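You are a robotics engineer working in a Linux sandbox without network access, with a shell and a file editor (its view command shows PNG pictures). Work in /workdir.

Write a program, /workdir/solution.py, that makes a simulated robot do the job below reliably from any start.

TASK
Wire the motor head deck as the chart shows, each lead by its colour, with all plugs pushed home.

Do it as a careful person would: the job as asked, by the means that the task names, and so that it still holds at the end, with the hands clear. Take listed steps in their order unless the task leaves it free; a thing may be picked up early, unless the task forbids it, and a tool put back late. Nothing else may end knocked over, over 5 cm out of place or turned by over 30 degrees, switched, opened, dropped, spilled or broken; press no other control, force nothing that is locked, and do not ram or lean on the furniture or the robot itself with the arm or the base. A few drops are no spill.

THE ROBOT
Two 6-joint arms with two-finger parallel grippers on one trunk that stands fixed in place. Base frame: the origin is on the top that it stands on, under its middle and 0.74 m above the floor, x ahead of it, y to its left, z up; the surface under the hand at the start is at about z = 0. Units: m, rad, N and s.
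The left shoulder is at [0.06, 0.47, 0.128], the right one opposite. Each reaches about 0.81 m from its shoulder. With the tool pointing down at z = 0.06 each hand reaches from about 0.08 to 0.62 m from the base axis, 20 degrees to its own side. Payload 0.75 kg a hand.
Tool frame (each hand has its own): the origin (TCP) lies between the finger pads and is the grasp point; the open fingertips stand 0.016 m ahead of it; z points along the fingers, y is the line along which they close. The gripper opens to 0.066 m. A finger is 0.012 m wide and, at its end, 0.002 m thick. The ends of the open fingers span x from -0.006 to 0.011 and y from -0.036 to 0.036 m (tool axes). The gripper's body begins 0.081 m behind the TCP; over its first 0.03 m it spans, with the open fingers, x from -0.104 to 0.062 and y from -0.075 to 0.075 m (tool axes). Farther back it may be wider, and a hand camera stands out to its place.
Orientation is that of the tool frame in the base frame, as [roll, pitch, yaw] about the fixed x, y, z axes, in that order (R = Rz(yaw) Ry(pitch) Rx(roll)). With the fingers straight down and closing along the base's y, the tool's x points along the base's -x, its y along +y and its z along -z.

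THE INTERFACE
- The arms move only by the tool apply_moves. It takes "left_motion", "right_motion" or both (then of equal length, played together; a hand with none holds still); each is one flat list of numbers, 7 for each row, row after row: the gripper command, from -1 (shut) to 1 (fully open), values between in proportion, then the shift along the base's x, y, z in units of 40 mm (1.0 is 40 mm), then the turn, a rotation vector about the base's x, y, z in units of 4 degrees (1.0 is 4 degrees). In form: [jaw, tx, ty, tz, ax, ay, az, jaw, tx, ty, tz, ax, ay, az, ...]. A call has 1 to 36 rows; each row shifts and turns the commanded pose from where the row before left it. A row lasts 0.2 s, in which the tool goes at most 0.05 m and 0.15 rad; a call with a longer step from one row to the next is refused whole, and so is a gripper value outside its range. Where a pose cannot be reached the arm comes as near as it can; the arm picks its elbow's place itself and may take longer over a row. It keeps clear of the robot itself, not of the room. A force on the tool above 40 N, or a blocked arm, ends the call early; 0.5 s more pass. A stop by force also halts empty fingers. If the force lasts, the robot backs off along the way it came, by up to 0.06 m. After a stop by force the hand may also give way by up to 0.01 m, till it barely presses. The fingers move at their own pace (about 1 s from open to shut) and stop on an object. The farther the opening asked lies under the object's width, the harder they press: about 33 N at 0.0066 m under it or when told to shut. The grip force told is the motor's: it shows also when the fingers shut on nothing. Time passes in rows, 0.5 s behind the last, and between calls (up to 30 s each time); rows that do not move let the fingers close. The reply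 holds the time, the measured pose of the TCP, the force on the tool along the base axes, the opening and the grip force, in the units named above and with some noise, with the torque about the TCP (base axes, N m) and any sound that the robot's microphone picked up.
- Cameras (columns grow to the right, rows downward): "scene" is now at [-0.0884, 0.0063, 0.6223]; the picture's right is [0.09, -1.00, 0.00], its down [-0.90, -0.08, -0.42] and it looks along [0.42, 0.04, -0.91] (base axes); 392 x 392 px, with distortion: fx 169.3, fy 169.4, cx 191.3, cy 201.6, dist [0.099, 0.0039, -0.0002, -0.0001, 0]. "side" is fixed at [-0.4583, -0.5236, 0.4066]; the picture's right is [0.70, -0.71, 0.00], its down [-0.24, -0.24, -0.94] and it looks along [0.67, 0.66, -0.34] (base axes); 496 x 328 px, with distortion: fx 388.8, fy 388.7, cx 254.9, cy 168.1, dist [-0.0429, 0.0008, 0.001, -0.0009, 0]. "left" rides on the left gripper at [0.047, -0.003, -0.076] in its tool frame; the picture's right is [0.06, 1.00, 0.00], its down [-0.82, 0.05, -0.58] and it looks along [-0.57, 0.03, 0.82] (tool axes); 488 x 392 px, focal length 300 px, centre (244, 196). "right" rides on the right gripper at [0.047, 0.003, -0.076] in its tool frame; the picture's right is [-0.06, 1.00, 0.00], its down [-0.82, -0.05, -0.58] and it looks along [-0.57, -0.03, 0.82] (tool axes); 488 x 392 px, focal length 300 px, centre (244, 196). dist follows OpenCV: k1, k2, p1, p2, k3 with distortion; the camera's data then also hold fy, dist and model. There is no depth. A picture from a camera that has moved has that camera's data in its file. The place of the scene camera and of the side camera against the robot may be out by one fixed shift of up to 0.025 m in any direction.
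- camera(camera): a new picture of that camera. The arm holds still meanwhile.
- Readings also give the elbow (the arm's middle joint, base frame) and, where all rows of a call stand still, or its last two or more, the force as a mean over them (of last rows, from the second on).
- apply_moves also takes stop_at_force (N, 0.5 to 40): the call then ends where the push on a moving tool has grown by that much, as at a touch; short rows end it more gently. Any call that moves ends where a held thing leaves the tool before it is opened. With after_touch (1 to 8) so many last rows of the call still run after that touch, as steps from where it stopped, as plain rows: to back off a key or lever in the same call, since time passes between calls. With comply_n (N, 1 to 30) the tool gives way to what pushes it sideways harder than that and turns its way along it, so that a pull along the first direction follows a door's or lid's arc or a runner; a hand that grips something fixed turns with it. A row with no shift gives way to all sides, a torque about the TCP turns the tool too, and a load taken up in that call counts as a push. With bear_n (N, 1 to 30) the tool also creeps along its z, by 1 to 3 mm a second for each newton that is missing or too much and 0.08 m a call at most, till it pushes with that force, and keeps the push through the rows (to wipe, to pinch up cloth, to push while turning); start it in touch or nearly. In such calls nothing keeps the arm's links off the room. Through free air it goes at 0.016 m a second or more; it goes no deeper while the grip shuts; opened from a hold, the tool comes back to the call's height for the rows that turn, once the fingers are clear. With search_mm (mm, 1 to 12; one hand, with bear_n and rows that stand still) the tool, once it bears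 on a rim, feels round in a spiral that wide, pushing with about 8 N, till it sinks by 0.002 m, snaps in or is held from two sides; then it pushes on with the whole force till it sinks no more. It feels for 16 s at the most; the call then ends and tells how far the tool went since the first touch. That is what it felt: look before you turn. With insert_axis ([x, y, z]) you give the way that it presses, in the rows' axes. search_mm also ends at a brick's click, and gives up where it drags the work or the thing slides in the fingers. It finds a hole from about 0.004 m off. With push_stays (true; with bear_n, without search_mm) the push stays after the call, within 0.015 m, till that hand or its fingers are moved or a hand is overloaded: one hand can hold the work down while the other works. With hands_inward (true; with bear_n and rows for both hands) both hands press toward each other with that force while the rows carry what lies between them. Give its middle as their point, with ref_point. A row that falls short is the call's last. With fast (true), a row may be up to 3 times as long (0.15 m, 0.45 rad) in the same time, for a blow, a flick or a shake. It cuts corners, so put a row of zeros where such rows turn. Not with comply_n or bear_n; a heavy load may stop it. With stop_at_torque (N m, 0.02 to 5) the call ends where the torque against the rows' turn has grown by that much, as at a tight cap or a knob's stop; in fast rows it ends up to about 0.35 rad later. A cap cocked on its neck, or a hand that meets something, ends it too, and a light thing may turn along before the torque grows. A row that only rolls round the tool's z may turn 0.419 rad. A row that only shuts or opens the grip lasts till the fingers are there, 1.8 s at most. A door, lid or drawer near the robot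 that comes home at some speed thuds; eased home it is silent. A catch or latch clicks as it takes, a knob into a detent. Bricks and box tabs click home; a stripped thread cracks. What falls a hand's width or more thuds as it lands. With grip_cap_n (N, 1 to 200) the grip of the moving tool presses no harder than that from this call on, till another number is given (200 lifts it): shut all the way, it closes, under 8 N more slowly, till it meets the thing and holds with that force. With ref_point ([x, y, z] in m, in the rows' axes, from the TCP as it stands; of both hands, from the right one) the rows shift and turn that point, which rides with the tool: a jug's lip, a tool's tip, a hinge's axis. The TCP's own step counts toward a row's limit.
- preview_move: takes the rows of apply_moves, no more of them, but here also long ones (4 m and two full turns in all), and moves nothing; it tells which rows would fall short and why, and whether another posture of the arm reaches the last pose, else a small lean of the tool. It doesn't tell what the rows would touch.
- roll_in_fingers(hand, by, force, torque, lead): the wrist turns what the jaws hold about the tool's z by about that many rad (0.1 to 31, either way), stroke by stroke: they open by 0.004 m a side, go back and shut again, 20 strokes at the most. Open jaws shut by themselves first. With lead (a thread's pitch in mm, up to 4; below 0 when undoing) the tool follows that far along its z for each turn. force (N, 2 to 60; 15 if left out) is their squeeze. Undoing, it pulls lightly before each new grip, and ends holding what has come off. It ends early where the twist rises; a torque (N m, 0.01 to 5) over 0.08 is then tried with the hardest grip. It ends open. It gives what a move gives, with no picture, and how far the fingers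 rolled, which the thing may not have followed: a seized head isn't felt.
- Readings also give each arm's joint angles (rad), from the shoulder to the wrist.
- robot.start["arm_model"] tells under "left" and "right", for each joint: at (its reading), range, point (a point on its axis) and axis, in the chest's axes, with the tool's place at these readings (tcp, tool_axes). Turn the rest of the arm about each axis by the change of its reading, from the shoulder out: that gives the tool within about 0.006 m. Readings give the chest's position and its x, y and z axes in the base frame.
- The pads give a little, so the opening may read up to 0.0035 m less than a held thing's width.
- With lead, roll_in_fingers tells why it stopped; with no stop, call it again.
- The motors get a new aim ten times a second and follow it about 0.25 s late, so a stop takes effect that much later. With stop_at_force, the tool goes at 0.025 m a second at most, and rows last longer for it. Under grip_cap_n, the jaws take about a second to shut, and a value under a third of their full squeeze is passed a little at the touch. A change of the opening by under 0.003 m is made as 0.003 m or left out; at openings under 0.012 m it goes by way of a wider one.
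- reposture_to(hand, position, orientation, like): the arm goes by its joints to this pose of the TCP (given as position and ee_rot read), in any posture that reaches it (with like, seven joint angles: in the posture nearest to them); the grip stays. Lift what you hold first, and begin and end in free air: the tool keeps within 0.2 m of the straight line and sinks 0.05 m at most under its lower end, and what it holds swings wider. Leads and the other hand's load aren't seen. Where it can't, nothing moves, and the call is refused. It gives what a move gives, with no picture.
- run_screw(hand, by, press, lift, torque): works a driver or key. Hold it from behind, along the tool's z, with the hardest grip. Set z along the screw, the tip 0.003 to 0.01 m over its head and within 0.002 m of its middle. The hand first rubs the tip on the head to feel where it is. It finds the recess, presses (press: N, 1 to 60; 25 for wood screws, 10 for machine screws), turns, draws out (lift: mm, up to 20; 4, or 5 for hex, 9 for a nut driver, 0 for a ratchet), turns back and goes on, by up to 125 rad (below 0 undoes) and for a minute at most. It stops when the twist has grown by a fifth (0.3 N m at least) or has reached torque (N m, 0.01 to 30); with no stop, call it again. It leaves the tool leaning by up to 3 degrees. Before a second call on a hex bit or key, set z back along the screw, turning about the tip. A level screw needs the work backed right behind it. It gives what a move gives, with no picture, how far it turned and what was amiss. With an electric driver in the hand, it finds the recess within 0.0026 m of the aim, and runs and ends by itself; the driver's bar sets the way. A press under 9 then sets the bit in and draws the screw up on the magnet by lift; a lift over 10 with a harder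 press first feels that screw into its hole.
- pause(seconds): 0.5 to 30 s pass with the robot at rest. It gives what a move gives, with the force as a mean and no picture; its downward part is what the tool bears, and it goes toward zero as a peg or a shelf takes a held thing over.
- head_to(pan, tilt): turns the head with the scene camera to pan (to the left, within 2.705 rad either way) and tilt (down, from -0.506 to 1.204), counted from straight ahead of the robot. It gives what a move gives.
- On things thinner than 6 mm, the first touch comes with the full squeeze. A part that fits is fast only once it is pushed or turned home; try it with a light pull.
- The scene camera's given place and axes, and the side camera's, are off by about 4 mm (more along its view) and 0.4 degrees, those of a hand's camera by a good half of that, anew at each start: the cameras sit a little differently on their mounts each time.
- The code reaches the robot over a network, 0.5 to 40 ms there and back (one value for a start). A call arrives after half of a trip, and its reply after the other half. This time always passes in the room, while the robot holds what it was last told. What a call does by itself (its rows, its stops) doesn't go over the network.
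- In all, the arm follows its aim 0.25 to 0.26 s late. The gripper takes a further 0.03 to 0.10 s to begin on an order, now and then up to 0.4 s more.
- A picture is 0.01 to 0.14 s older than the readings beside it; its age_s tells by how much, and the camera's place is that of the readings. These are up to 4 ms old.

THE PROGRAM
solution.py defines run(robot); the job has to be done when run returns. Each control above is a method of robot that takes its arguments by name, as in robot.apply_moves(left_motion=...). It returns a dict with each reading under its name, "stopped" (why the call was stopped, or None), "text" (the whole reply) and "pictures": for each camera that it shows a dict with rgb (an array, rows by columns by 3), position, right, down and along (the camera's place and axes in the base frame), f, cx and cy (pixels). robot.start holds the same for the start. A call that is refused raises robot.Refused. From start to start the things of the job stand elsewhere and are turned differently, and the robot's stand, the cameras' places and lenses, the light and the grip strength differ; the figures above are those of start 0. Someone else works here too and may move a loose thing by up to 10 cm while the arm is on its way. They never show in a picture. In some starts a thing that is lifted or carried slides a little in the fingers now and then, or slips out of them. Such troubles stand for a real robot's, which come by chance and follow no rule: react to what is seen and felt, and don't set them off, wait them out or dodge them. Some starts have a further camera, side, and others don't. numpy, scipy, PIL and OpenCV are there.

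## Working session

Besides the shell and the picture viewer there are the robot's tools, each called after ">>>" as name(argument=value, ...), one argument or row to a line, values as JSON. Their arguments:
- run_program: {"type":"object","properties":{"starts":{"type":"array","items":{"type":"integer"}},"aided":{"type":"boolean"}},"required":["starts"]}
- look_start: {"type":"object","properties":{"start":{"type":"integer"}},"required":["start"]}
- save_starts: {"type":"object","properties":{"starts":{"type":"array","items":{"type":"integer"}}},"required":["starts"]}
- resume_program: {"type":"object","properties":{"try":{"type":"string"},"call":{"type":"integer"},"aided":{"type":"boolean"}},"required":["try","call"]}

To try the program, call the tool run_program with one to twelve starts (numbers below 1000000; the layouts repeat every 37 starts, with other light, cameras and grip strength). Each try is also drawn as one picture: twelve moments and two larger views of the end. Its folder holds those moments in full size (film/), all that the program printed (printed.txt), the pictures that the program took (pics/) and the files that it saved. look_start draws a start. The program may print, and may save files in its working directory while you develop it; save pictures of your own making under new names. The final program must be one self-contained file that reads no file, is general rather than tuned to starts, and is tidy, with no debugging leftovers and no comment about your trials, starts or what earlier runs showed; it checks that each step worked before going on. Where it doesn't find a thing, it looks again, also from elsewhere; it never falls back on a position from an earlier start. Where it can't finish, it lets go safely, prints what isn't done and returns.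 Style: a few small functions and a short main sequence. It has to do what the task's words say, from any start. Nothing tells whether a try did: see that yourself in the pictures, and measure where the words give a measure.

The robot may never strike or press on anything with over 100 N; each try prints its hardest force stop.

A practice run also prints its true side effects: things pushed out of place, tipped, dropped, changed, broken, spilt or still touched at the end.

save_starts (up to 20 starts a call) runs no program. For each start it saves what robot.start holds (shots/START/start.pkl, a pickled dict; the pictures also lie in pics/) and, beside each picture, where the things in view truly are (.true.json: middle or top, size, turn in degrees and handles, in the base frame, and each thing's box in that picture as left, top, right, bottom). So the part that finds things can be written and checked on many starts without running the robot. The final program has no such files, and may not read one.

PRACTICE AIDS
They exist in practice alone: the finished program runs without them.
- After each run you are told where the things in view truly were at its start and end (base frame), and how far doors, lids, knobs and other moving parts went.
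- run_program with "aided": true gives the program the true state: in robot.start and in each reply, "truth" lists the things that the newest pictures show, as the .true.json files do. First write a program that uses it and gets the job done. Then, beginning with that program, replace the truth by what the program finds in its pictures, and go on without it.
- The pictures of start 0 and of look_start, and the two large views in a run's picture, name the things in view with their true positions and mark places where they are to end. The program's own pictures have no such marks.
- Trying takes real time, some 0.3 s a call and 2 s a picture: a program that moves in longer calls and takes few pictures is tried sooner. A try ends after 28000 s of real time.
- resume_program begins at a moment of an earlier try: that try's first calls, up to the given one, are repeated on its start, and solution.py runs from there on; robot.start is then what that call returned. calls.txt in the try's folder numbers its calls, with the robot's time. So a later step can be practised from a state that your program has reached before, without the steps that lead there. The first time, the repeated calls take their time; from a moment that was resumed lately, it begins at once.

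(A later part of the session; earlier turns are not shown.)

```bash
cd /workdir; cat src/a_kin.py src/b_arm.py
```

```text
"""Wires the motor head deck as its chart shows."""
import contextlib
import itertools

import cv2
import numpy as np
from scipy.optimize import least_squares
from scipy.spatial.transform import Rotation

X, Y, Z = np.eye(3)
MM = 0.001
DEG = np.pi / 180


# ---------------------------------------------------------------- frames and kinematics

def turn(vector):
    return cv2.Rodrigues(np.array(vector, float))[0]


def turn_of(matrix):
    return Rotation.from_matrix(matrix).as_rotvec()


def frame(axes=np.eye(3), origin=(0, 0, 0)):
    pose = np.eye(4)
    pose[:3, :3], pose[:3, 3] = axes, origin
    return pose


def carry(pose, points):
    return np.asarray(points) @ pose[:3, :3].T + pose[:3, 3]


def shifted(pose, by):
    return frame(pose[:3, :3], pose[:3, 3] + by)


def step_between(start, end):
    return np.r_[end[:3, 3] - start[:3, 3], turn_of(end[:3, :3] @ start[:3, :3].T)]


def unit(vector):
    return np.asarray(vector, float) / np.linalg.norm(vector)


def bearing(vector):
    return np.arctan2(vector[1], vector[0])


def level(angle):
    return np.array([np.cos(angle), np.sin(angle), 0])


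def heading_of(pose):
    return bearing(pose[:, 0])


def hand_pose(heading, lean, place, point=(0, 0, 0)):
    """Fingers down and tipped by lean toward the camera's side, which faces heading; the tool's point is at place."""
    axes = turn(heading * Z) @ np.diag([1, -1, -1]) @ turn(lean * Y)
    return frame(axes, place - axes @ point)


SHOULDER = np.array([0.06, 0.47, 0.128])
LINKS = np.array([[0, 0, 0], [0.05955, 0, 0.3], [0.2, 0, 0], [0.1, 0, 0], [0.1047, 0, 0], [0.095, 0, 0]])
FLANGE = turn(np.pi / 2 * Y)
LOWEST = np.array([-3.0, -1.78, 0.6, -1.5, 0.35, -3.05])
HIGHEST = np.array([3.0, 1.2, 3.0, 1.5, 2.17, 3.05])


def chain(q, side):
    """The tool's pose and its Jacobian at the joint angles q."""
    axes, place, screws = np.eye(3), SHOULDER * [1, side, 1], []
    for axis, angle, link in zip((-side * Z, Y, Y, -side * X, Y, -side * X), q - [0, 0, np.pi / 2, 0, 0, 0], LINKS):
        screws.append((axes @ axis, place))
        axes = axes @ turn(axis * angle)
        place = place + axes @ link
    spin, pivot = np.transpose(screws, (1, 0, 2))
    return frame(axes @ FLANGE, place), np.c_[np.cross(spin, place - pivot), spin].T


def joints_for(pose, side):
    """Joint angles for a pose of the tool, with the forearm the right way up."""
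    wrist = carry(pose, -LINKS[4:, 0].sum() * Z) - SHOULDER * [1, side, 1]
    upper, fore, span = np.linalg.norm(LINKS[1]), LINKS[2:4, 0].sum(), np.linalg.norm(wrist)
    swing, rise = np.arctan2(wrist[1], wrist[0]), np.arcsin(wrist[2] / span)
    shoulder = np.arctan2(LINKS[1, 2], LINKS[1, 0]) - rise - np.arccos(min(1, (upper**2 + span**2 - fore**2) / (2 * upper * span)))
    pitch = np.arccos(min(1, (fore**2 + span**2 - upper**2) / (2 * fore * span))) - rise
    m = (turn(swing * Z) @ turn(pitch * Y)).T @ pose[:3, :3] @ FLANGE.T
    s = 1 if m[2, 0] < 0 else -1
    return np.array([-side * swing, shoulder, pitch - shoulder + np.pi / 2, -side * np.arctan2(s * m[1, 0], -s * m[2, 0]),
                     s * np.arccos(np.clip(m[0, 0], -1, 1)), -side * np.arctan2(s * m[0, 1], s * m[0, 2])])


# ---------------------------------------------------------------- cameras and arms

OPEN, ROW = 0.066, np.repeat([0.04, 4 * DEG], 3)


class Trouble(Exception):
    """A step did not do what it should."""


class View:
    """A picture with the pose and the lens of its camera."""

    def __init__(self, picture, before=np.eye(4), after=np.eye(4)):
        self.rgb = np.asarray(picture["rgb"])
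        u, _, v = np.linalg.svd(np.c_[picture["right"], picture["down"], picture["along"]])
        self.given = frame(u @ v, picture["position"])
        self.pose = before @ self.given @ after
        self.focal, self.centre = picture["f"], np.array([picture["cx"], picture["cy"]]) - 0.5
        self.lens = np.array(picture.get("dist", np.zeros(5)), float)

    def project(self, points, pose=None):
        pose = self.pose if pose is None else pose
        seen = (points - pose[:3, 3]) @ pose[:3, :3]
        return seen[..., :2] / np.maximum(seen[..., 2:], MM) * self.focal + self.centre

    def on_level(self, pixels, height):
        flat = (np.array(pixels, float) - self.centre) / self.focal
        rays = cv2.undistortPoints(flat.reshape(-1, 1, 2), np.eye(3), self.lens)[:, 0]
        rays = np.c_[rays, np.ones(len(rays))] @ self.pose[:3, :3].T
        return self.pose[:3, 3] + rays * (height - self.pose[2, 3]) / np.minimum(rays[:, 2:], -1e-3)


class Arm:
    """One arm, driven in true poses: its readings are corrected by the calibration in self.errors."""
    STIFFNESS = np.array([150, 200, 210, 60, 100, 10])
    STICTION = np.array([5, 9, 8, 3.5, 3, 5]) * 1e-3
    SLACK = np.array([1.2, 1.5, 1.5, 2.5, 2.5, 10]) * 1e-3
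    WEIGHT, WEIGHT_AT = 7.5 * Z, -0.144 * Z

    def __init__(self, robot, name, side):
        self.robot, self.name, self.side = robot, name, side
        self.shoulder = SHOULDER * [1, side, 1]
        self.errors, self.drag, self.heard = np.zeros(12), np.zeros(6), ""
        self.read(robot.start)
        self.command, self.opening = self.reading, self.width
        self.nominal_mount = np.linalg.inv(self.reading) @ View(robot.start["pictures"][name]).pose
        self.retrim()

    def read(self, reply):
        self.reading = frame(Rotation.from_euler("xyz", reply[self.name + "_ee_rot"]).as_matrix(), reply[self.name + "_position"])
        self.width, self.force = reply[self.name + "_gripper_width"], np.array(reply[self.name + "_ft_force"])
        self.heard += reply.get("heard", "")
        rounded = np.delete(reply[self.name + "_joint angles"], 2)
        pose, jacobian = chain(rounded, self.side)
        self.q = rounded + np.clip(np.linalg.lstsq(jacobian, step_between(pose, self.reading))[0], -0.001, 0.001)

    def tool(self, q=None, errors=None):
        return chain((self.q if q is None else q) + (self.errors if errors is None else errors)[:6], self.side)[0]

    def mount(self):
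        return self.nominal_mount @ frame(turn(self.errors[6:9]), self.errors[9:])

    def joints(self, pose):
        return joints_for(pose, self.side) - self.errors[:6]

    def reaches(self, pose):
        q = self.joints(pose)
        return np.all((q > LOWEST) & (q < HIGHEST))

    def clears_itself(self, *poses):
        commands = [self.command, *(self.lead(self.joints(shifted(pose, 0.004 * unit(self.shoulder - pose[:3, 3])))) for pose in poses)]
        rows = [np.r_[-0.3, step_between(*pair) / ROW] for pair in zip(commands, commands[1:])]
        return "body" not in self.robot.preview_move(**{self.name + "_motion": np.ravel(rows).tolist()})["text"]

    def look(self):
        reply = self.robot.camera(camera=self.name)
        view = View(reply["pictures"][self.name], self.tool() @ np.linalg.inv(chain(self.q, self.side)[0]), np.linalg.inv(self.nominal_mount) @ self.mount())
        view.q = self.q
        view.tool, view.mount = self.tool(), self.mount()  # dev
        return view

    def play(self, commands=(), rest=0, **options):
        """Commands these poses one after the other, then rests; tells whether nothing stopped it."""
        jaw, rows = np.clip(self.opening / 0.033 - 1, -1, 1), []
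        for command in commands:
            step = step_between(self.command, command)
            count = int(max(np.linalg.norm(step[:3]) / 0.049, np.linalg.norm(step[3:]) / 0.148)) + 1
            rows += [np.r_[jaw, step / count / ROW]] * count
            self.command = command
        rows += [np.r_[jaw, np.zeros(6)]] * rest
        for first in range(0, len(rows), 36):
            reply = self.robot.apply_moves(**{self.name + "_motion": np.ravel(rows[first:first + 36]).tolist()}, **options)
            self.read(reply)
            if reply["stopped"] or "out of reach" in reply["text"] or "bear_n" in options:
                self.command, self.drag = self.reading, np.zeros(6)
                self.retrim()
                return False
        return True

    def lead(self, q, push=np.zeros(3), point=np.zeros(3)):
        """The pose at which the soft joints must aim to stand at q against weight, friction and a push at the tool's point."""
        pose, jacobian = chain(q + self.errors[:6], self.side)
        load = sum(np.r_[force, np.cross(pose[:3, :3] @ at, force)] for force, at in ((self.WEIGHT, self.WEIGHT_AT), (push, point)))
        return chain(q + jacobian.T @ load / self.STIFFNESS + self.drag * self.STICTION, self.side)[0]

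    def retrim(self):
        """Takes note of how far the command lies from what the arm, in free air, should need."""
        pose = self.lead(self.q)
        self.trim = pose[:3, :3].T @ self.command[:3, :3], self.command[:3, 3] - pose[:3, 3]

    def way(self, poses, step):
        """Joint angles along straight ways of the tool through these poses."""
        way = [self.q]
        for pose in poses:
            q, goal = way[-1], self.joints(pose)
            start, end = (chain(angles, self.side)[0][:3, 3] for angles in (q, goal))
            count = int(max(np.linalg.norm(end - start) / step, np.abs(goal - q).max() / 0.13)) + 1
            for part in np.arange(1, count + 1) / count:
                between = frame(chain(q + (goal - q) * part, self.side)[0][:3, :3], start + (end - start) * part)
                way.append(np.minimum(joints_for(between, self.side), HIGHEST))
        return way

    def follow(self, way, *push, **options):
        commands = []
        for before, q in zip(way, way[1:]):
            self.drag = np.clip(self.drag + (q - before) / 0.001, -1, 1)
            commands.append(shifted(self.lead(q, *push) @ frame(self.trim[0]), self.trim[1]))
        return self.play(commands, **options)

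    def press(self, poses, force, point, step=0.03, **options):
        """Goes through the poses in touch with something, pushing with that force at the tool's point."""
        return self.follow(self.way(poses, step), force, point, **options)

    def move(self, *poses, step=0.035, way=None):
        """Goes through free air; if something stops the arm, it backs off along its way."""
        way = way or self.way(poses, step)
        if not self.follow(way):
            passed = way[:np.linalg.norm(way - self.q, axis=1).argmin() + 1]
            self.follow([self.q, *passed[::-1][:3]])
            raise Trouble(f"the {self.name} arm was stopped on its way")
        self.retrim()

    def settle(self, pose, point, within=MM, tries=3):
        """Moves in free air till the tool's point is that near its place."""
        self.move(pose, step=0.02)
        goal = self.joints(pose)
        for _ in range(tries):
            if np.linalg.norm(carry(self.tool(), point) - carry(pose, point)) > within:
                self.move(way=[self.q, np.where(abs(goal - self.q) > self.SLACK, goal, self.q)])

    def grip(self, opening, rest=1):
        self.opening = opening
        self.play(rest=rest)
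```

```bash
cd /workdir; cat src/c_deck.py src/d_cal.py src/d_room.py
```

```text
# ---------------------------------------------------------------- the deck

DISC_RADIUS, DISC_TOP = 0.148, 0.0142
BLOCKS = {"MAINS": np.array([[-60.4, 22.9, 0], [-22.9, 121.7, 40.3]]) * MM,
          "MOTOR": np.array([[11.2, 6.4, 0], [49.2, 106.4, 54.3]]) * MM,
          "SWITCH": np.array([[-120.3, -35.1, 0], [-82.9, 36.3, 44.4]]) * MM,
          "BOARD": np.array([[-51.9, -109.0, 0], [35.2, -33.8, 40.4]]) * MM}
MOTOR_BODY = np.array([[45, -5, 0], [120, 70, 70]]) * MM
SOCKETS = {f"{block} {name}": np.r_[BLOCKS[block][:, :2].mean(0) + np.array([x, y]) * MM, BLOCKS[block][1, 2]]
           for block, name, x, y in [("MAINS", "L", 0, 32), ("MAINS", "N", 0, 0), ("MAINS", "E", 0, -32),
                                     ("MOTOR", "E", 0, 32), ("MOTOR", "A", 0, 0), ("MOTOR", "B", 0, -32),
                                     ("SWITCH", "IN", 0, 17), ("SWITCH", "OUT", 0, -17), ("BOARD", "A", 23, 17),
                                     ("BOARD", "B", 23, -17), ("BOARD", "L", -23, 17), ("BOARD", "N", -23, -17)]}
CORNERS = np.array([[x, y, top] for (x0, y0, _), (x1, y1, top) in BLOCKS.values() for x, y in ((x0, y0), (x1, y1))])
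OPEN_FINGERS = [np.array([(0, 158), (140, 116), (156, 120), (160, 166), (80, 392), (0, 392)]),
                np.array([(488, 158), (346, 116), (330, 120), (326, 166), (400, 392), (488, 392)])]
RED, GREEN, LIGHT, DARK, RING = range(5)


def sample(image, pixels, how=cv2.INTER_LINEAR):
    return cv2.remap(image, pixels[..., 0].astype("f4"), pixels[..., 1].astype("f4"), how, borderValue=0)


def deck_edges():
    """Points on the deck's edges, each with its direction, its kind of contrast and the normals of its two faces."""
    edges = []
    for block, kind in (("SWITCH", RED), ("BOARD", GREEN), ("MAINS", LIGHT)):
        (x0, y0, _), (x1, y1, top) = BLOCKS[block]
        corners, normals = np.array([(x0, y0, 0), (x1, y0, 0), (x1, y1, 0), (x0, y1, 0)]), [-Y, X, Y, -X]
        for i in range(4):
            a, b, high, low = corners[i], corners[(i + 1) % 4], top * Z, DISC_TOP * Z
            for start, end, face, count in ((a + high, b + high, Z, 12), (b + low, a + low, -Z, 6), (b + high, b + low, normals[(i + 1) % 4], 4)):
                edges += [(start + (end - start) * (k + 0.5) / count, end - start, kind, face, normals[i]) for k in range(count)]
    edges += [(level(a) * DISC_RADIUS + DISC_TOP * Z, level(a + np.pi / 2), DARK, Z, level(a)) for a in np.arange(90) * 4 * DEG]
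    for name, place in SOCKETS.items():
        radius, kind = (2.2 * MM, DARK) if name.startswith("MAINS") else (2.6 * MM, RING)
        edges += [(place + level(a) * radius, level(a + np.pi / 2), kind, Z, -Z) for a in np.arange(8) * 45 * DEG]
    points, along, kinds, face, other = map(np.array, zip(*edges))
    return points, along / np.linalg.norm(along, axis=1)[:, None], kinds, face, other


EDGES = deck_edges()


def hidden(points, eye):
    """Which points of the deck its blocks hide from the eye."""
    covered = np.zeros(len(points), bool)
    for low, high in [*BLOCKS.values(), MOTOR_BODY]:
        a, b = (low + MM - points) / (eye - points + 1e-9), (high - MM - points) / (eye - points + 1e-9)
        covered |= np.maximum(np.minimum(a, b).max(1), 0) < np.maximum(a, b).min(1)
    return covered


def outline(view, camera):
    """The deck's outline points that this camera pose (deck axes) shows: points, kinds, pixels and inward normals."""
    points, along, kinds, face, other = EDGES
    to_eye = camera[:3, 3] - points
    front = (face * to_eye).sum(1) > 0
    keep = (front != ((other * to_eye).sum(1) > 0)) & (to_eye @ camera[:3, 2] < -0.03) & ~hidden(points, camera[:3, 3])
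    pixels = view.project(points[keep], camera)
    tangent = view.project((points + along * MM)[keep], camera) - pixels
    tangent *= np.where(front[keep], 1, -1)[:, None] / (np.linalg.norm(tangent, axis=1)[:, None] + 1e-9)
    return points[keep], kinds[keep], pixels, tangent[:, ::-1] * [1, -1]


def contrasts(rgb):
    r, g, b = cv2.split(rgb.astype("f4"))
    light = np.log((r + g + b) / 3 + 25)
    return [2 * (r - g) / (r + g + 40), 3 * (g - r) / (r + g + 40), 0.8 * light, -0.8 * light, 1.5 * light]


def free_part(view):
    free = cv2.fillPoly(np.ones(view.rgb.shape[:2], "f4"), OPEN_FINGERS, 0)
    return cv2.erode(free, np.ones((5, 5)), borderValue=0)


def nudged(pose, step):
    return frame(turn(step[:3]) @ pose[:3, :3], pose[:3, 3] + step[3:])


def coarse_cameras(view, camera, layers, free):
    """Camera poses near the given one, at which the deck's outline lies best on the picture's edges."""
    slopes = [[cv2.Sobel(cv2.GaussianBlur(layer, (0, 0), 2.5), -1, *way, scale=1.5) * free for way in ((1, 0), (0, 1))] for layer in layers[:RING]]
    shifts, found = np.array(list(itertools.product(range(-48, 49, 4), repeat=2))), []
    for roll, ahead in itertools.product(np.arange(-6, 7, 3) * DEG, (-0.01, 0, 0.01)):
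        trial = camera @ frame(turn(roll * Z), ahead * Z)
        _, kinds, pixels, normals = outline(view, trial)
        score = np.zeros(len(shifts))
        for kind in set(kinds) - {RING}:
            at, normal = pixels[kinds == kind, None] + shifts, normals[kinds == kind]
            score += np.tanh(sample(slopes[kind][0], at) * normal[:, :1] + sample(slopes[kind][1], at) * normal[:, 1:]).sum(0)
        right, down = shifts[score.argmax()] / 330
        found.append((score.max(), trial @ frame(turn([down, -right, 0]))))
    return [pose for _, pose in sorted(found, key=lambda item: -item[0])[:3]]


def edge_offsets(layers, free, kinds, pixels, normals, spread):
    """How far along its normal each outline point finds its edge, and how clearly."""
    steps = np.arange(-3 * spread - 2, 3 * spread + 2.1, 0.5)
    at = pixels[:, None] + steps[:, None] * normals[:, None]
    strength = np.zeros(at.shape[:2])
    for kind in set(kinds):
        line = sample(layers[kind], at[kinds == kind])
        if kind != RING:
            strength[kinds == kind, 2:-2] = line[:, 4:] - line[:, :-4]
        elif spread <= 2:
            strength[kinds == kind, 3:-3] = line[:, 3:-3] - np.maximum(line[:, 6:], line[:, :-6])
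    strength = (np.maximum(strength, 0) * sample(free, at, cv2.INTER_NEAREST)) ** 4
    weight = strength / (0.15**4 + strength.max(1, keepdims=True)) * np.exp(-0.5 * (steps / spread) ** 2)
    total = weight.sum(1) + 1e-9
    return weight @ steps / total, total / (total + 0.5)


def fit_camera(view, camera, layers, free, doubt, spreads=(6, 4, 4, 3, 2, 2, 1.5, 1.5, 1, 1, 1)):
    """Pulls the camera's pose till the deck's outline lies on the edges; also gives how many points agree."""
    moved = np.zeros(6)
    for spread in spreads:
        points, kinds, pixels, normals = outline(view, camera)
        offsets, clear = edge_offsets(layers, free, kinds, pixels, normals, spread)
        slope = np.array([((view.project(points, nudged(camera, d)) - pixels) * normals).sum(1) for d in np.eye(6) * 1e-5]).T / 1e-5
        weight = 2 * clear / (spread**2 + (1.5 * offsets) ** 2)
        step = np.linalg.solve(slope.T * weight @ slope + np.diag(doubt**-2), slope.T * weight @ offsets - moved / doubt**2)
        camera, moved = nudged(camera, step), moved + step
    return (clear / (1 + 2 * offsets**2)).sum(), camera


def track_deck(view, deck):
    """The camera's pose in the deck's axes, from an open hand's picture, and how many outline points agree."""
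    layers, free = contrasts(view.rgb), free_part(view)
    sharp = [cv2.GaussianBlur(layer, (0, 0), 0.7) for layer in layers]
    starts = coarse_cameras(view, np.linalg.inv(deck) @ view.pose, layers, free)
    return max((fit_camera(view, start, sharp, free, np.repeat([0.07, 0.012], 3)) for start in starts), key=lambda fit: fit[0])


def patches(view, mask):
    """Middle and area, on the level of the blocks' tops, of each solid patch of the mask."""
    size = 2 * int(0.005 * view.focal / view.pose[2, 3] + 0.5) + 1
    mask = cv2.morphologyEx(cv2.morphologyEx(mask.astype("u1"), cv2.MORPH_OPEN, np.ones((2, 2))), cv2.MORPH_CLOSE, np.ones((3, 3)))
    found = []
    for contour in cv2.findContours(cv2.morphologyEx(mask, cv2.MORPH_OPEN, np.ones((size, size))), cv2.RETR_EXTERNAL, cv2.CHAIN_APPROX_NONE)[0]:
        moments = cv2.moments(cv2.convexHull(view.on_level(contour[:, 0], 0.035)[:, :2].astype("f4")))
        if moments["m00"] > 5e-4:
            found.append((np.array([moments["m10"], moments["m01"], 0]) / moments["m00"], moments["m00"]))
    return found


def rough_deck(view):
    """The deck's pose from its red and its green block, or None."""
    red, green = contrasts(cv2.GaussianBlur(view.rgb, (0, 0), 0.7))[:2]
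    switch, board = (BLOCKS[name].mean(0) * [1, 1, 0] for name in ("SWITCH", "BOARD"))
    best, deck = 12, None
    for (a, area_a), (b, area_b) in itertools.product(patches(view, red > 0.55), patches(view, (green > 0.3) & (view.rgb[..., 1] > view.rgb[..., 2]))):
        misfit = ((np.linalg.norm(b - a) - np.linalg.norm(board - switch)) / 0.01) ** 2 + (np.log([area_a / 0.0028, area_b / 0.0065]) ** 2).sum() / 0.15
        if misfit < best and np.linalg.norm(a) < 0.6:
            axes = turn((np.arctan2(*(b - a)[1::-1]) - np.arctan2(*(board - switch)[1::-1])) * Z)
            best, deck = misfit, frame(axes, (a + b) / 2 - axes @ (switch + board) / 2)
    return deck


# ---------------------------------------------------------------- calibration

def looking_pose(arm, eye, target, heading):
    """The tool's pose that points its camera from the eye at the target, drawn toward the shoulder till it is in reach."""
    for back in np.arange(0, 0.4, 0.02):
        place = eye + unit((SHOULDER * [1, arm.side, 1] - eye) * [1, 1, 0]) * back
        along = unit(target - place)
        right = unit(np.cross(along, level(heading)))
        pose = frame(np.c_[right, np.cross(along, right), along], place) @ np.linalg.inv(arm.mount())
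        if arm.reaches(pose):
            return pose
    raise Trouble("no place to look from")


def park(arm):
    arm.move(hand_pose(np.pi - arm.side * 45 * DEG, 0, np.array([0.22, 0.36 * arm.side, 0.24])))


def adjust(arms, deck, sightings):
    """Fits the arms' joint and camera errors and the deck's pose to all sightings of the deck."""
    doubt = np.r_[np.array([2, 2, 2, 4, 3, 4, 0.25, 0.25, 0.25]) * DEG, np.array([2, 2, 3]) * MM]

    def misfit(x):
        pose, rows = frame(turn(x[2] * Z), [x[0], x[1], 0]), [x[3:] / np.tile(doubt, len(arms))]
        for arm, view, camera in sightings:
            errors = x[3:].reshape(-1, 12)[arms.index(arm)]
            eye = arm.tool(view.q, errors) @ np.linalg.inv(chain(view.q, arm.side)[0]) @ view.given @ frame(turn(errors[6:9]), errors[9:])
            gap = carry(np.linalg.inv(eye) @ pose, CORNERS) - carry(np.linalg.inv(camera), CORNERS)
            rows.append((gap / [1.5 * MM, 1.5 * MM, 2 * MM]).ravel())
        return np.concatenate(rows)

    start = np.r_[deck[:2, 3], turn_of(deck[:3, :3])[2], np.ravel([arm.errors for arm in arms])]
    x = least_squares(misfit, start, loss="soft_l1", f_scale=2, x_scale=0.01, ftol=1e-4).x
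    for arm, errors in zip(arms, x[3:].reshape(-1, 12)):
        arm.errors = errors
    return frame(turn(x[2] * Z), [x[0], x[1], 0])


def find_deck(robot):
    for pan, tilt in ((0, 1.1), (0.3, 1.2), (-0.3, 1.2), (0, 0.8)):
        robot.head_to(pan=pan, tilt=tilt)
        deck = rough_deck(View(robot.camera(camera="scene")["pictures"]["scene"]))
        if deck is not None:
            return deck
    raise Trouble("the deck was not found")


def calibrate(arms, deck):
    """Each hand looks at the deck from several sides, which tells where the deck and the hands truly are."""
    sightings = []
    for arm in arms:
        seen = 0
        for swing, aside, height in ((90, 0.05, 0.3), (90, 0.17, 0.2), (135, 0.1, 0.24), (180, 0.06, 0.25), (45, 0.03, 0.24), (0, 0.13, 0.22), (-45, 0.08, 0.25), (-80, 0.08, 0.24)):
            heading, middle = np.pi - arm.side * swing * DEG, deck[:3, 3] + [-0.02, 0, 0.03]
            eye = np.maximum(middle + level(heading) * aside + height * Z, [0.1, -1, 0])
            arm.move(looking_pose(arm, eye, middle - level(heading) * 0.02, heading))
            view = arm.look()
            guesses = [deck] if seen else [deck, rough_deck(view)]
            agree, camera = max((track_deck(view, guess) for guess in guesses if guess is not None), key=lambda fit: fit[0])
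            note("calib", arm.name, round(agree), ((view.pose @ np.linalg.inv(camera))[:3, 3] - deck[:3, 3]) / MM)
            if agree > 70:
                sightings.append((arm, view, camera))
                deck, seen = adjust(arms, deck, sightings), seen + 1
        park(arm)
        if seen < 4:
            raise Trouble(f"the {arm.name} hand did not see the deck")
    return deck


# ---------------------------------------------------------------- room for the hands

PIN, BODY, CONE, THICK = np.array([14, 24, 9, 11]) * MM
CLAMPS = np.radians([60, -60, 140, -140])
# The chart's lean, the height of its drawing's middle, and the card's corners in the drawing's axes.
CHART_LEAN, CHART_HEIGHT, CARD = 59 * DEG, 0.11, np.array([[-0.128, -0.27], [0.19, 0.135]])
HAND = np.array([[x, side * y, z] for side in (-1, 0, 1) for x, y, z in (
    (-0.104, 0.035, -0.105), (-0.104, 0.035, -0.16), (-0.06, 0.04, -0.081), (0.062, 0.04, -0.081), (0.075, 0.04, -0.11),
    (-0.03, 0.075, -0.081), (0.03, 0.075, -0.081), (0.025, 0.03, -0.045), (-0.025, 0.03, -0.045))])


class Deck:
    """The deck where it stands, the chart behind it, and which of its sockets have been filled."""

    def __init__(self, pose):
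        self.pose, self.middle, self.chart, self.filled = pose, pose[:3, 3], None, {}
        self.sockets = {name: carry(pose, place) for name, place in SOCKETS.items()}

    def local(self, places):
        return carry(np.linalg.inv(self.pose), places)

    def rim(self, angle, beyond=0.0):
        return carry(self.pose, level(angle) * (DISC_RADIUS + beyond))

    def covers(self, places, margin=0.0):
        """Which places lie over the disc or over one of its clamps."""
        local = self.local(places)
        over = np.hypot(local[..., 0], local[..., 1]) < DISC_RADIUS + margin
        for angle in CLAMPS:
            over |= (abs(local @ level(angle) - DISC_RADIUS) < 0.02 + margin) & (abs(local @ level(angle + np.pi / 2)) < 0.011 + margin)
        return over

    def headroom(self, pose):
        """How far the hand's body stays above the bench, the wired deck and the robot's own parts."""
        places = carry(pose, HAND)
        x, y, z = self.local(places).T
        tops = [self.covers(places, 0.005) * 0.025, (np.hypot(places[:, 0] + 0.14 * z, places[:, 1]) < 0.05) * 0.6,
                (np.hypot(places[:, 0] - SHOULDER[0], abs(places[:, 1]) - SHOULDER[1]) < 0.085) * 0.2]
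        for (x0, y0, _), (x1, y1, top) in [*BLOCKS.values(), MOTOR_BODY]:
            tops.append(((x0 - 0.005 < x) & (x < x1 + 0.005) & (y0 - 0.005 < y) & (y < y1 + 0.005)) * (top + BODY))
        return (z - np.max(tops, axis=0)).min()

    def finger_room(self, pose, socket):
        """How far, up to a safe distance, the fingers stay from the other plugs' tops when they push one home from this pose."""
        tops = [carry(np.linalg.inv(pose), self.sockets[name] + (PIN + BODY + CONE) * Z) for name in self.filled if name != socket]
        return min([0.006] + [max(abs(x) - 0.018, abs(y) - 0.023) for x, y, _ in tops])

    def clears_chart(self, pose, margin=0.02):
        """Whether the hand's body stays in front of the chart, over it or beside it."""
        places = carry(pose, HAND)
        _, along, before = carry(np.linalg.inv(self.chart), places).T
        beside = (along < CARD[0, 1] - 2 * margin) | (along > CARD[1, 1] + 2 * margin)
        return np.all((before > margin) | beside | (places[:, 2] > carry(self.chart, CARD[1, 0] * X)[2] + 2 * margin))

    def suits(self, arm, *poses):
        return all(arm.reaches(pose) and self.headroom(pose) > 0.002 and self.clears_chart(pose) for pose in poses)


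def rise(arm, height):
    pose = arm.tool()
    if pose[2, 3] < height - 0.003:
        arm.move(shifted(pose, (height - pose[2, 3]) * Z))


def travel(arm, deck, pose, height):
    """Up to that height, over and down to the pose; round the front of the chart if that stands in the way."""
    up, over = (shifted(end, max(height - end[2, 3], 0) * Z) for end in (arm.tool(), pose))
    ways = []
    for farthest in (1, 0.35, 0.3, 0.25, 0.2, 0.15):
        stops = [arm.tool(), up, *(shifted(end, min(farthest - end[0, 3], 0) * X) for end in (up, over)), over, pose]
        way = arm.way([stop for last, stop in zip(stops, stops[1:-1]) if abs(stop - last).max() > 0.005] + [pose], 0.035)
        ways.append((sum(not deck.clears_chart(arm.tool(q)) for q in way), way))
        if not ways[-1][0]:
            break
    note("detour", [n for n, _ in ways]) if ways[0][0] else None
    arm.move(way=min(ways, key=lambda way: way[0])[1])


def make_way(arms, arm=None):
    """Parks every hand but this one at its own side."""
    for other in arms:
        if other is not arm and other.side * other.tool()[1, 3] < 0.3:
            rise(other, 0.18)
            park(other)
```

```bash
cd /workdir; cat src/e_see.py src/e_t_chart.py
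```

```text
# ---------------------------------------------------------------- seeing the leads

PAD, GRIP = np.array([-0.001, 0, 0.01]), 0.032
# Red over green, blue over green, and green, as logarithms relative to the bench top: in shade, in glare, and their spread.
TINTS = {"brown": [(0.55, -0.25, -1.25), (0.24, 0.01, -0.4), (0.09, 0.1, 0.26)], "black": [(-0.03, 0.08, -1.7), (-0.04, 0.14, -0.65), (0.09, 0.08, 0.22)],
         "blue": [(-0.55, 0.9, -0.9), (-0.3, 0.65, -0.3), (0.18, 0.18, 0.4)], "green": [(-1.05, -0.75, -0.3), (-0.75, -0.45, 0.15), (0.2, 0.18, 0.4)],
         "red": [(1.3, 0.1, -1.35), (0.7, 0.1, -0.5), (0.18, 0.13, 0.35)], "white": [(-0.04, 0.13, 0.12), (-0.06, 0.17, 0.35), (0.07, 0.065, 0.15)]}
BARE, ROUGHLY_BARE = [(0, 0, -0.3), (0, 0, 0), (0.08, 0.07, 0.3)], [(0, 0, -0.01), (0, 0, 0), (0.21, 0.3, 0.8)]
# Half the width along the length.
PLUG_SHAPE = [-BODY / 2 - CONE, -BODY / 2, 1e-5 - BODY / 2, BODY / 2, BODY / 2 + 1e-5], [2 * MM, 3.9 * MM, THICK / 2, THICK / 2, -MM]
CORD_SHAPE = [0], [1.8 * MM]


def tints(rgb):
    r, g, b = cv2.split(np.log(cv2.GaussianBlur(rgb.astype("f4"), (0, 0), 0.6) + 12))
    return np.dstack([r - g, b - g, g])


def bench_tint(seen):
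    return np.median(seen[seen[..., 2] >= np.median(seen[..., 2])], axis=0)


def likeness(relative, tint):
    shade, glare, spread = np.array(tint, "f4")
    away, line = (relative - shade) / spread, (glare - shade) / spread
    return np.exp(-0.5 * ((away - np.clip(away @ line / (line @ line), 0, 1)[..., None] * line) ** 2).sum(-1)).astype("f4")


def shades(seen, shown, size):
    """The bench top's tint behind each pixel, with its soft shadows but without what lies on it."""
    usual = bench_tint(seen[shown > 0] if shown.any() else seen)
    weight = cv2.erode(shown * likeness(seen - usual, ROUGHLY_BARE) ** 2, np.ones((5, 5)))
    return usual + cv2.GaussianBlur((seen - usual) * weight[..., None], (0, 0), size) / (cv2.GaussianBlur(weight, (0, 0), size)[..., None] + 0.05)


def flat_grid(along, across, cell):
    x, y = np.meshgrid(np.arange(-along, along + cell / 2, cell), np.arange(-across, across + cell / 2, cell))
    return np.dstack([x, y, 0 * x])


class BenchView:
    """An open hand's picture of the bench: where the bench shows, and what lies on it."""

    def __init__(self, view, deck):
        self.view, seen = view, tints(view.rgb)
        pixels = np.indices(seen.shape[1::-1]).T.reshape(-1, 2)
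        floor = view.on_level(pixels, 0)
        x, y, _ = deck.local(floor).T
        covered = deck.covers(floor, MM) | deck.covers(view.on_level(pixels, DISC_TOP), MM)
        self.shown = free_part(view) * ~covered.reshape(seen.shape[:2])
        relative = seen - shades(seen, self.shown, 0.01 * view.focal / view.pose[2, 3])
        self.bare = likeness(relative, BARE)
        before_chart = ((x < 0.17) | (abs(y) > 0.33)).reshape(seen.shape[:2])
        likes = np.array([likeness(relative, tint) for tint in TINTS.values()])
        self.like = dict(zip(TINTS, np.minimum(1.3 * likes, 1) * (likes == likes.max(0)) * self.shown * before_chart))
        self.middle = view.on_level([view.centre], THICK / 2)[0]

    def at(self, image, pose, along, across, cell=MM):
        return sample(image, self.view.project(carry(pose, flat_grid(along, across, cell))))

    def clutter(self, pose, along, across, but=None):
        """How much of this patch is covered, but for the lead of that colour; what the picture does not show counts a little."""
        free = self.bare if but is None else self.bare + cv2.dilate(self.like[but], np.ones((5, 5)))
        return np.where(self.at(self.shown, pose, along, across) > 0.5, self.at(free, pose, along, across) < 0.2, 0.1).mean()

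    def match(self, colour, shape, length, centre, reach, headings, cell):
        """Scores and poses of the shape wherever it fits near the centre, the best first."""
        x, y, _ = np.moveaxis(flat_grid(length, 0.012, cell), 2, 0)
        mask, found = np.clip((np.interp(x, *shape) - abs(y)) / cell + 0.5, 0, 1).astype("f4"), []
        for heading in headings:
            pose = frame(turn(heading * Z), centre)
            patch = self.at(self.like[colour], pose, reach + length, reach + 0.012, cell)
            grain = (np.indices(patch.shape).sum(0) % 2 * 0.16).astype("f4")
            scores = cv2.matchTemplate(patch + grain, mask, cv2.TM_CCOEFF_NORMED)
            peaks = (scores > 0.5) & (scores == cv2.dilate(scores, np.ones((9, 9))))
            found += [(score, pose @ frame(origin=middle)) for score, middle in zip(scores[peaks], flat_grid(reach, reach, cell)[peaks])]
        return sorted((fit for fit in found if self.at(self.shown, fit[1], 0.016, 0.008, 0.008).all()), key=lambda fit: -fit[0])

    def plugs(self, colour, centre=None, reach=0.21):
        """The score and the pose, with x toward the pin, of each plug of this colour that lies near the centre."""
        plugs = []
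        for _, pose in self.match(colour, PLUG_SHAPE, 0.03, self.middle if centre is None else centre, reach, np.arange(24) * 15 * DEG, 1.5 * MM):
            if len(plugs) < 4 and all(np.any(abs(carry(np.linalg.inv(other), pose[:3, 3])) > [0.025, 0.009, 1]) for _, other in plugs):
                headings = heading_of(pose) + np.arange(-10, 11, 2) * DEG
                plugs += self.match(colour, PLUG_SHAPE, 0.03, pose[:3, 3], 3 * MM, np.r_[headings, headings + np.pi], 0.5 * MM)[:1]
        return [plug for plug in plugs if plug[0] > 0.68]

    def cords(self, colour, centre=None, reach=0.21):
        """The same for straight stretches of its cord."""
        centre = (self.middle if centre is None else centre) * [1, 1, 0] + 2 * MM * Z
        return self.match(colour, CORD_SHAPE, 0.015, centre, reach, np.arange(24) * 15 * DEG, MM)


def see_hole(view, place):
    """How clearly the picture shows a socket's hole near this place, and where."""
    radius = np.linalg.norm(flat_grid(3 * MM, 3 * MM, 0.2 * MM), axis=2) / MM
    ring = np.interp(radius, [1.7, 2.3, 2.8, 3.1], [-1, 1, 1, 0]).astype("f4")
    patch = sample(np.log(view.rgb.min(2).astype("f4") + 30), view.project(place + flat_grid(7 * MM, 7 * MM, 0.2 * MM)))
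    scores = np.nan_to_num(cv2.matchTemplate(patch, ring, cv2.TM_CCOEFF_NORMED, mask=(radius < 3).astype("f4")), posinf=0)
    return scores.max(), place + flat_grid(4 * MM, 4 * MM, 0.2 * MM).reshape(-1, 3)[scores.argmax()]


def held_pose(slant, tilt=0.0):
    """Pose in the tool's axes of a well-gripped plug's tip, x along the plug, when it slants from the fingers toward the camera."""
    axes = turn(tilt * X) @ turn((slant - np.pi / 2) * Y) @ np.diag([1, -1, -1])
    return frame(axes, PAD + axes[:, 0] * GRIP)


def slant_of(held):
    return np.arctan2(held[0, 0], held[2, 0])


def held_outline(on_edge):
    """Weighted points on the silhouette of a plug held by its faces or its edges, measured from its tip: right, left, upper and lower."""
    def line(start, end, count, weight):
        return np.c_[np.linspace(start, end, count) * MM, np.full(count, weight / count)]

    half, flank, outer, inner, heel = (6.6, 1, 3.1, 4.7, -2.3) if on_edge else (5.4, 4, 5.2, 5.2, -3.5)
    right, left = (np.r_[line((-15.5, half * s, flank), (-17.5, half * s, flank), 3, 0.4), line((-6, 1.65 * s, 0), (-2, 1.65 * s, 0), 3, 0.6),
                         line((-42, 3.2 * s, 0), (-46.3, 2.5 * s, 0), 5, 0.7)] for s in (-1, 1))
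    upper = np.r_[line((-14.3, -4, outer), (-14.3, -2.4, inner), 3, 0.75), line((-14.3, 4, outer), (-14.3, 2.4, inner), 3, 0.75),
                  line((-0.3, -0.5, 1.2), (-0.3, 0.5, 1.2), 3, 1.2)]
    lower = np.r_[line((-38.3, -4.8, heel), (-38.3, 4.8, heel), 2, 0.8), line((-46.8, -2.1, -1.3), (-46.8, 2.1, -1.3), 2, 0.6)]
    return right, left, upper, lower


def silhouette_maps(views):
    """How clearly an edge runs through each pixel with bare bench to its right, left, above and below, in the pictures that show most of it."""
    seen = np.array([tints(view.rgb) for view in views])
    bare = likeness(seen - bench_tint(seen[:, 30:115, 190:300]), ROUGHLY_BARE)
    barest = cv2.GaussianBlur(bare.transpose(1, 2, 0), (0, 0), 1).argmax(2)
    share = cv2.GaussianBlur(np.eye(len(views), dtype="f4")[barest], (0, 0), 1.5).transpose(2, 0, 1)
    smooth, maps = cv2.GaussianBlur(sum(view.rgb * part[..., None] for view, part in zip(views, share)), (0, 0), 0.7), []
    for right, down in ((1, 0), (-1, 0), (0, -1), (0, 1)):
        slope = np.linalg.norm(cv2.Sobel(smooth, -1, abs(right), abs(down), scale=0.125), axis=2)
        peak = cv2.dilate(slope, np.ones((1 + 6 * abs(down), 1 + 6 * abs(right))))
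        maps.append(slope / (peak + 5) * np.roll((bare * share).sum(0), (-3 * down, -3 * right), (0, 1)))
    return maps


def see_held(views, camera, width):
    """How well a plug's silhouette fits between the fingers in these pictures, and its pose there."""
    def search(maps, near, usual, cell, reach):
        middle, axes = carry(near, -PIN * X), usual[:3, :3]
        ray = unit(middle - camera[:3, 3])
        steps = np.stack(np.meshgrid(*(np.arange(-n, n + 1) for n in reach)), -1).reshape(-1, 3) * cell * MM
        tips, facing = middle + steps @ [unit(np.cross(Y, ray)), Y, ray] + PIN * axes[:, 0], [1, 1, np.clip(4 * ray @ axes[:, 0], -1, 1)]
        score = sum(sample(edges, views[0].project(tips[:, None] + (part[:, :3] * facing) @ axes.T, camera)) @ part[:, 3] for edges, part in zip(maps, outline))
        score -= (((tips - usual[:3, 3]) @ axes / [0.01, 0.008, 0.006] + [0.15, 0, 0]) ** 2).sum(1)
        return score.max(), frame(axes, tips[score.argmax()])

    sharp, outline = silhouette_maps(views), held_outline(width > 0.011)
    soft = [cv2.GaussianBlur(edges, (0, 0), 1.3) * 1.5 for edges in sharp]
    rough = sorted((search(soft, usual, usual, (0.7, 0.7, 2), (14, 4, 4)) for usual in map(held_pose, np.arange(4, 110, 5) * DEG)), key=lambda fit: -fit[0])
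    score, held = max((search(sharp, held, held_pose(slant_of(held) + more * DEG, tilt * DEG), (0.25, 0.25, 0.8), (3, 3, 3))
                       for _, held in rough[:3] for more in (-3, -1.5, 0, 1.5, 3) for tilt in (-4, -2, 0, 2, 4)), key=lambda fit: fit[0])
    return score, shifted(held, MM * unit((camera - held)[:3, 3]))


def cord_at_foot(view, tool, held):
    """Whether a cord of the held plug's colour runs up to its foot, where pushing the plug home would pinch it."""
    foot, seen, angles = carry(tool @ held, -PIN * X), tints(view.rgb) * np.array([1, 1, 0.35], "f4"), np.arange(-84, 85, 4) * DEG
    middle, scale = view.project(foot), view.focal / np.linalg.norm(foot - view.pose[:3, 3])
    arcs = middle + scale * np.multiply.outer([0.0085, 0.0095, 0.0105], np.c_[np.sin(angles), -np.cos(angles)])
    around, face = sample(seen, arcs), sample(seen, middle + scale * (flat_grid(3 * MM, 2 * MM, MM) + 2 * MM * Y)[..., :2])
    unlike_block, unlike_plug = (np.linalg.norm(around - np.median(part, axis=(0, 1)), axis=2) for part in (around, face))
    cord = (unlike_plug < unlike_block) & (arcs[..., 1] < view.project(carry(tool, [0.006, 0, 0.018]))[1])
    return cv2.erode(cord.astype("u1"), np.ones((1, 4)), borderValue=0).any(1).all()


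# ---------------------------------------------------------------- reading the chart

DOTS = 0.85 * np.array(list(SOCKETS.values())) * [1, 1, 0]
INKS = {"brown": (0.42, 0.23, 0.16), "black": (0.15, 0.15, 0.15), "blue": (0.16, 0.28, 0.63),
        "green": (0.2, 0.62, 0.24), "red": (0.73, 0.17, 0.16), "white": (0.95, 0.95, 0.95)}


def find_diagram(view, deck, ink):
    """The pose of the chart's drawing of the deck, found by the dots on its sockets."""
    away = np.linalg.norm(flat_grid(0.11, 0.11, 2 * MM)[:, :, None] - DOTS, axis=3).min(2)
    dots = np.interp(away / MM, [3, 6, 9, 30, 31], [1, 0, -0.15, -0.1, 0]).astype("f4")
    found = []
    for behind, yaw in itertools.product(np.arange(0.15, 0.34, 0.01), np.arange(-24, 25, 3) * DEG):
        pose = frame(turn(yaw * Z) @ turn(-CHART_LEAN * Y), deck.middle + [behind, 0, CHART_HEIGHT])
        scores = cv2.matchTemplate(sample(ink, view.project(carry(pose, flat_grid(0.15, 0.31, 2 * MM)))), dots, cv2.TM_CCORR)
        found.append((scores.max(), pose @ frame(origin=flat_grid(0.04, 0.2, 2 * MM).reshape(-1, 3)[scores.argmax()])))
    return max(found, key=lambda fit: fit[0])[1]


def see_chart(view, deck):
    """The pose of the chart's drawing, and for each colour the sockets that it marks with it."""
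    rgb = cv2.GaussianBlur(view.rgb.astype("f4") + 1, (0, 0), 0.8)
    relative = rgb / cv2.morphologyEx(rgb, cv2.MORPH_CLOSE, np.ones((25, 25)))
    ink = cv2.morphologyEx(1 - relative.min(2), cv2.MORPH_OPEN, np.ones((5, 5))) * free_part(view)
    pose, wiring = find_diagram(view, deck, ink), {colour: [] for colour in INKS}
    pixels = view.project(carry(pose, DOTS))[None]
    for socket, dot, shown in zip(SOCKETS, sample(relative, pixels)[0], sample(free_part(view), pixels)[0]):
        colour = min(INKS, key=lambda colour: np.linalg.norm(dot - INKS[colour]))
        if shown and np.linalg.norm(dot - INKS[colour]) < 0.3:
            wiring[colour].append(socket)
    return pose, wiring


def read_chart(arms, deck):
    """Notes where the chart stands; gives, for each colour, the two sockets that it joins."""
    for arm in arms:
        make_way(arms, arm)
        middle = deck.middle + [0.26, 0.05, CHART_HEIGHT]
        for aside in (0, 0, 0.02, -0.02):
            eye = np.array([deck.middle[0] - 0.03, middle[1] + aside, 0.32])
            arm.move(looking_pose(arm, eye, middle + [0, aside, -0.05], np.pi))
            view = arm.look()
            keep(view=view.pose, tool=view.tool, tag="chart")
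            deck.chart, wiring = see_chart(view, deck)
            note("chart", wiring)
            if all(len(sockets) == 2 for sockets in wiring.values()):
                return wiring
            middle = deck.chart[:3, 3]
    raise Trouble("the chart could not be read")
```

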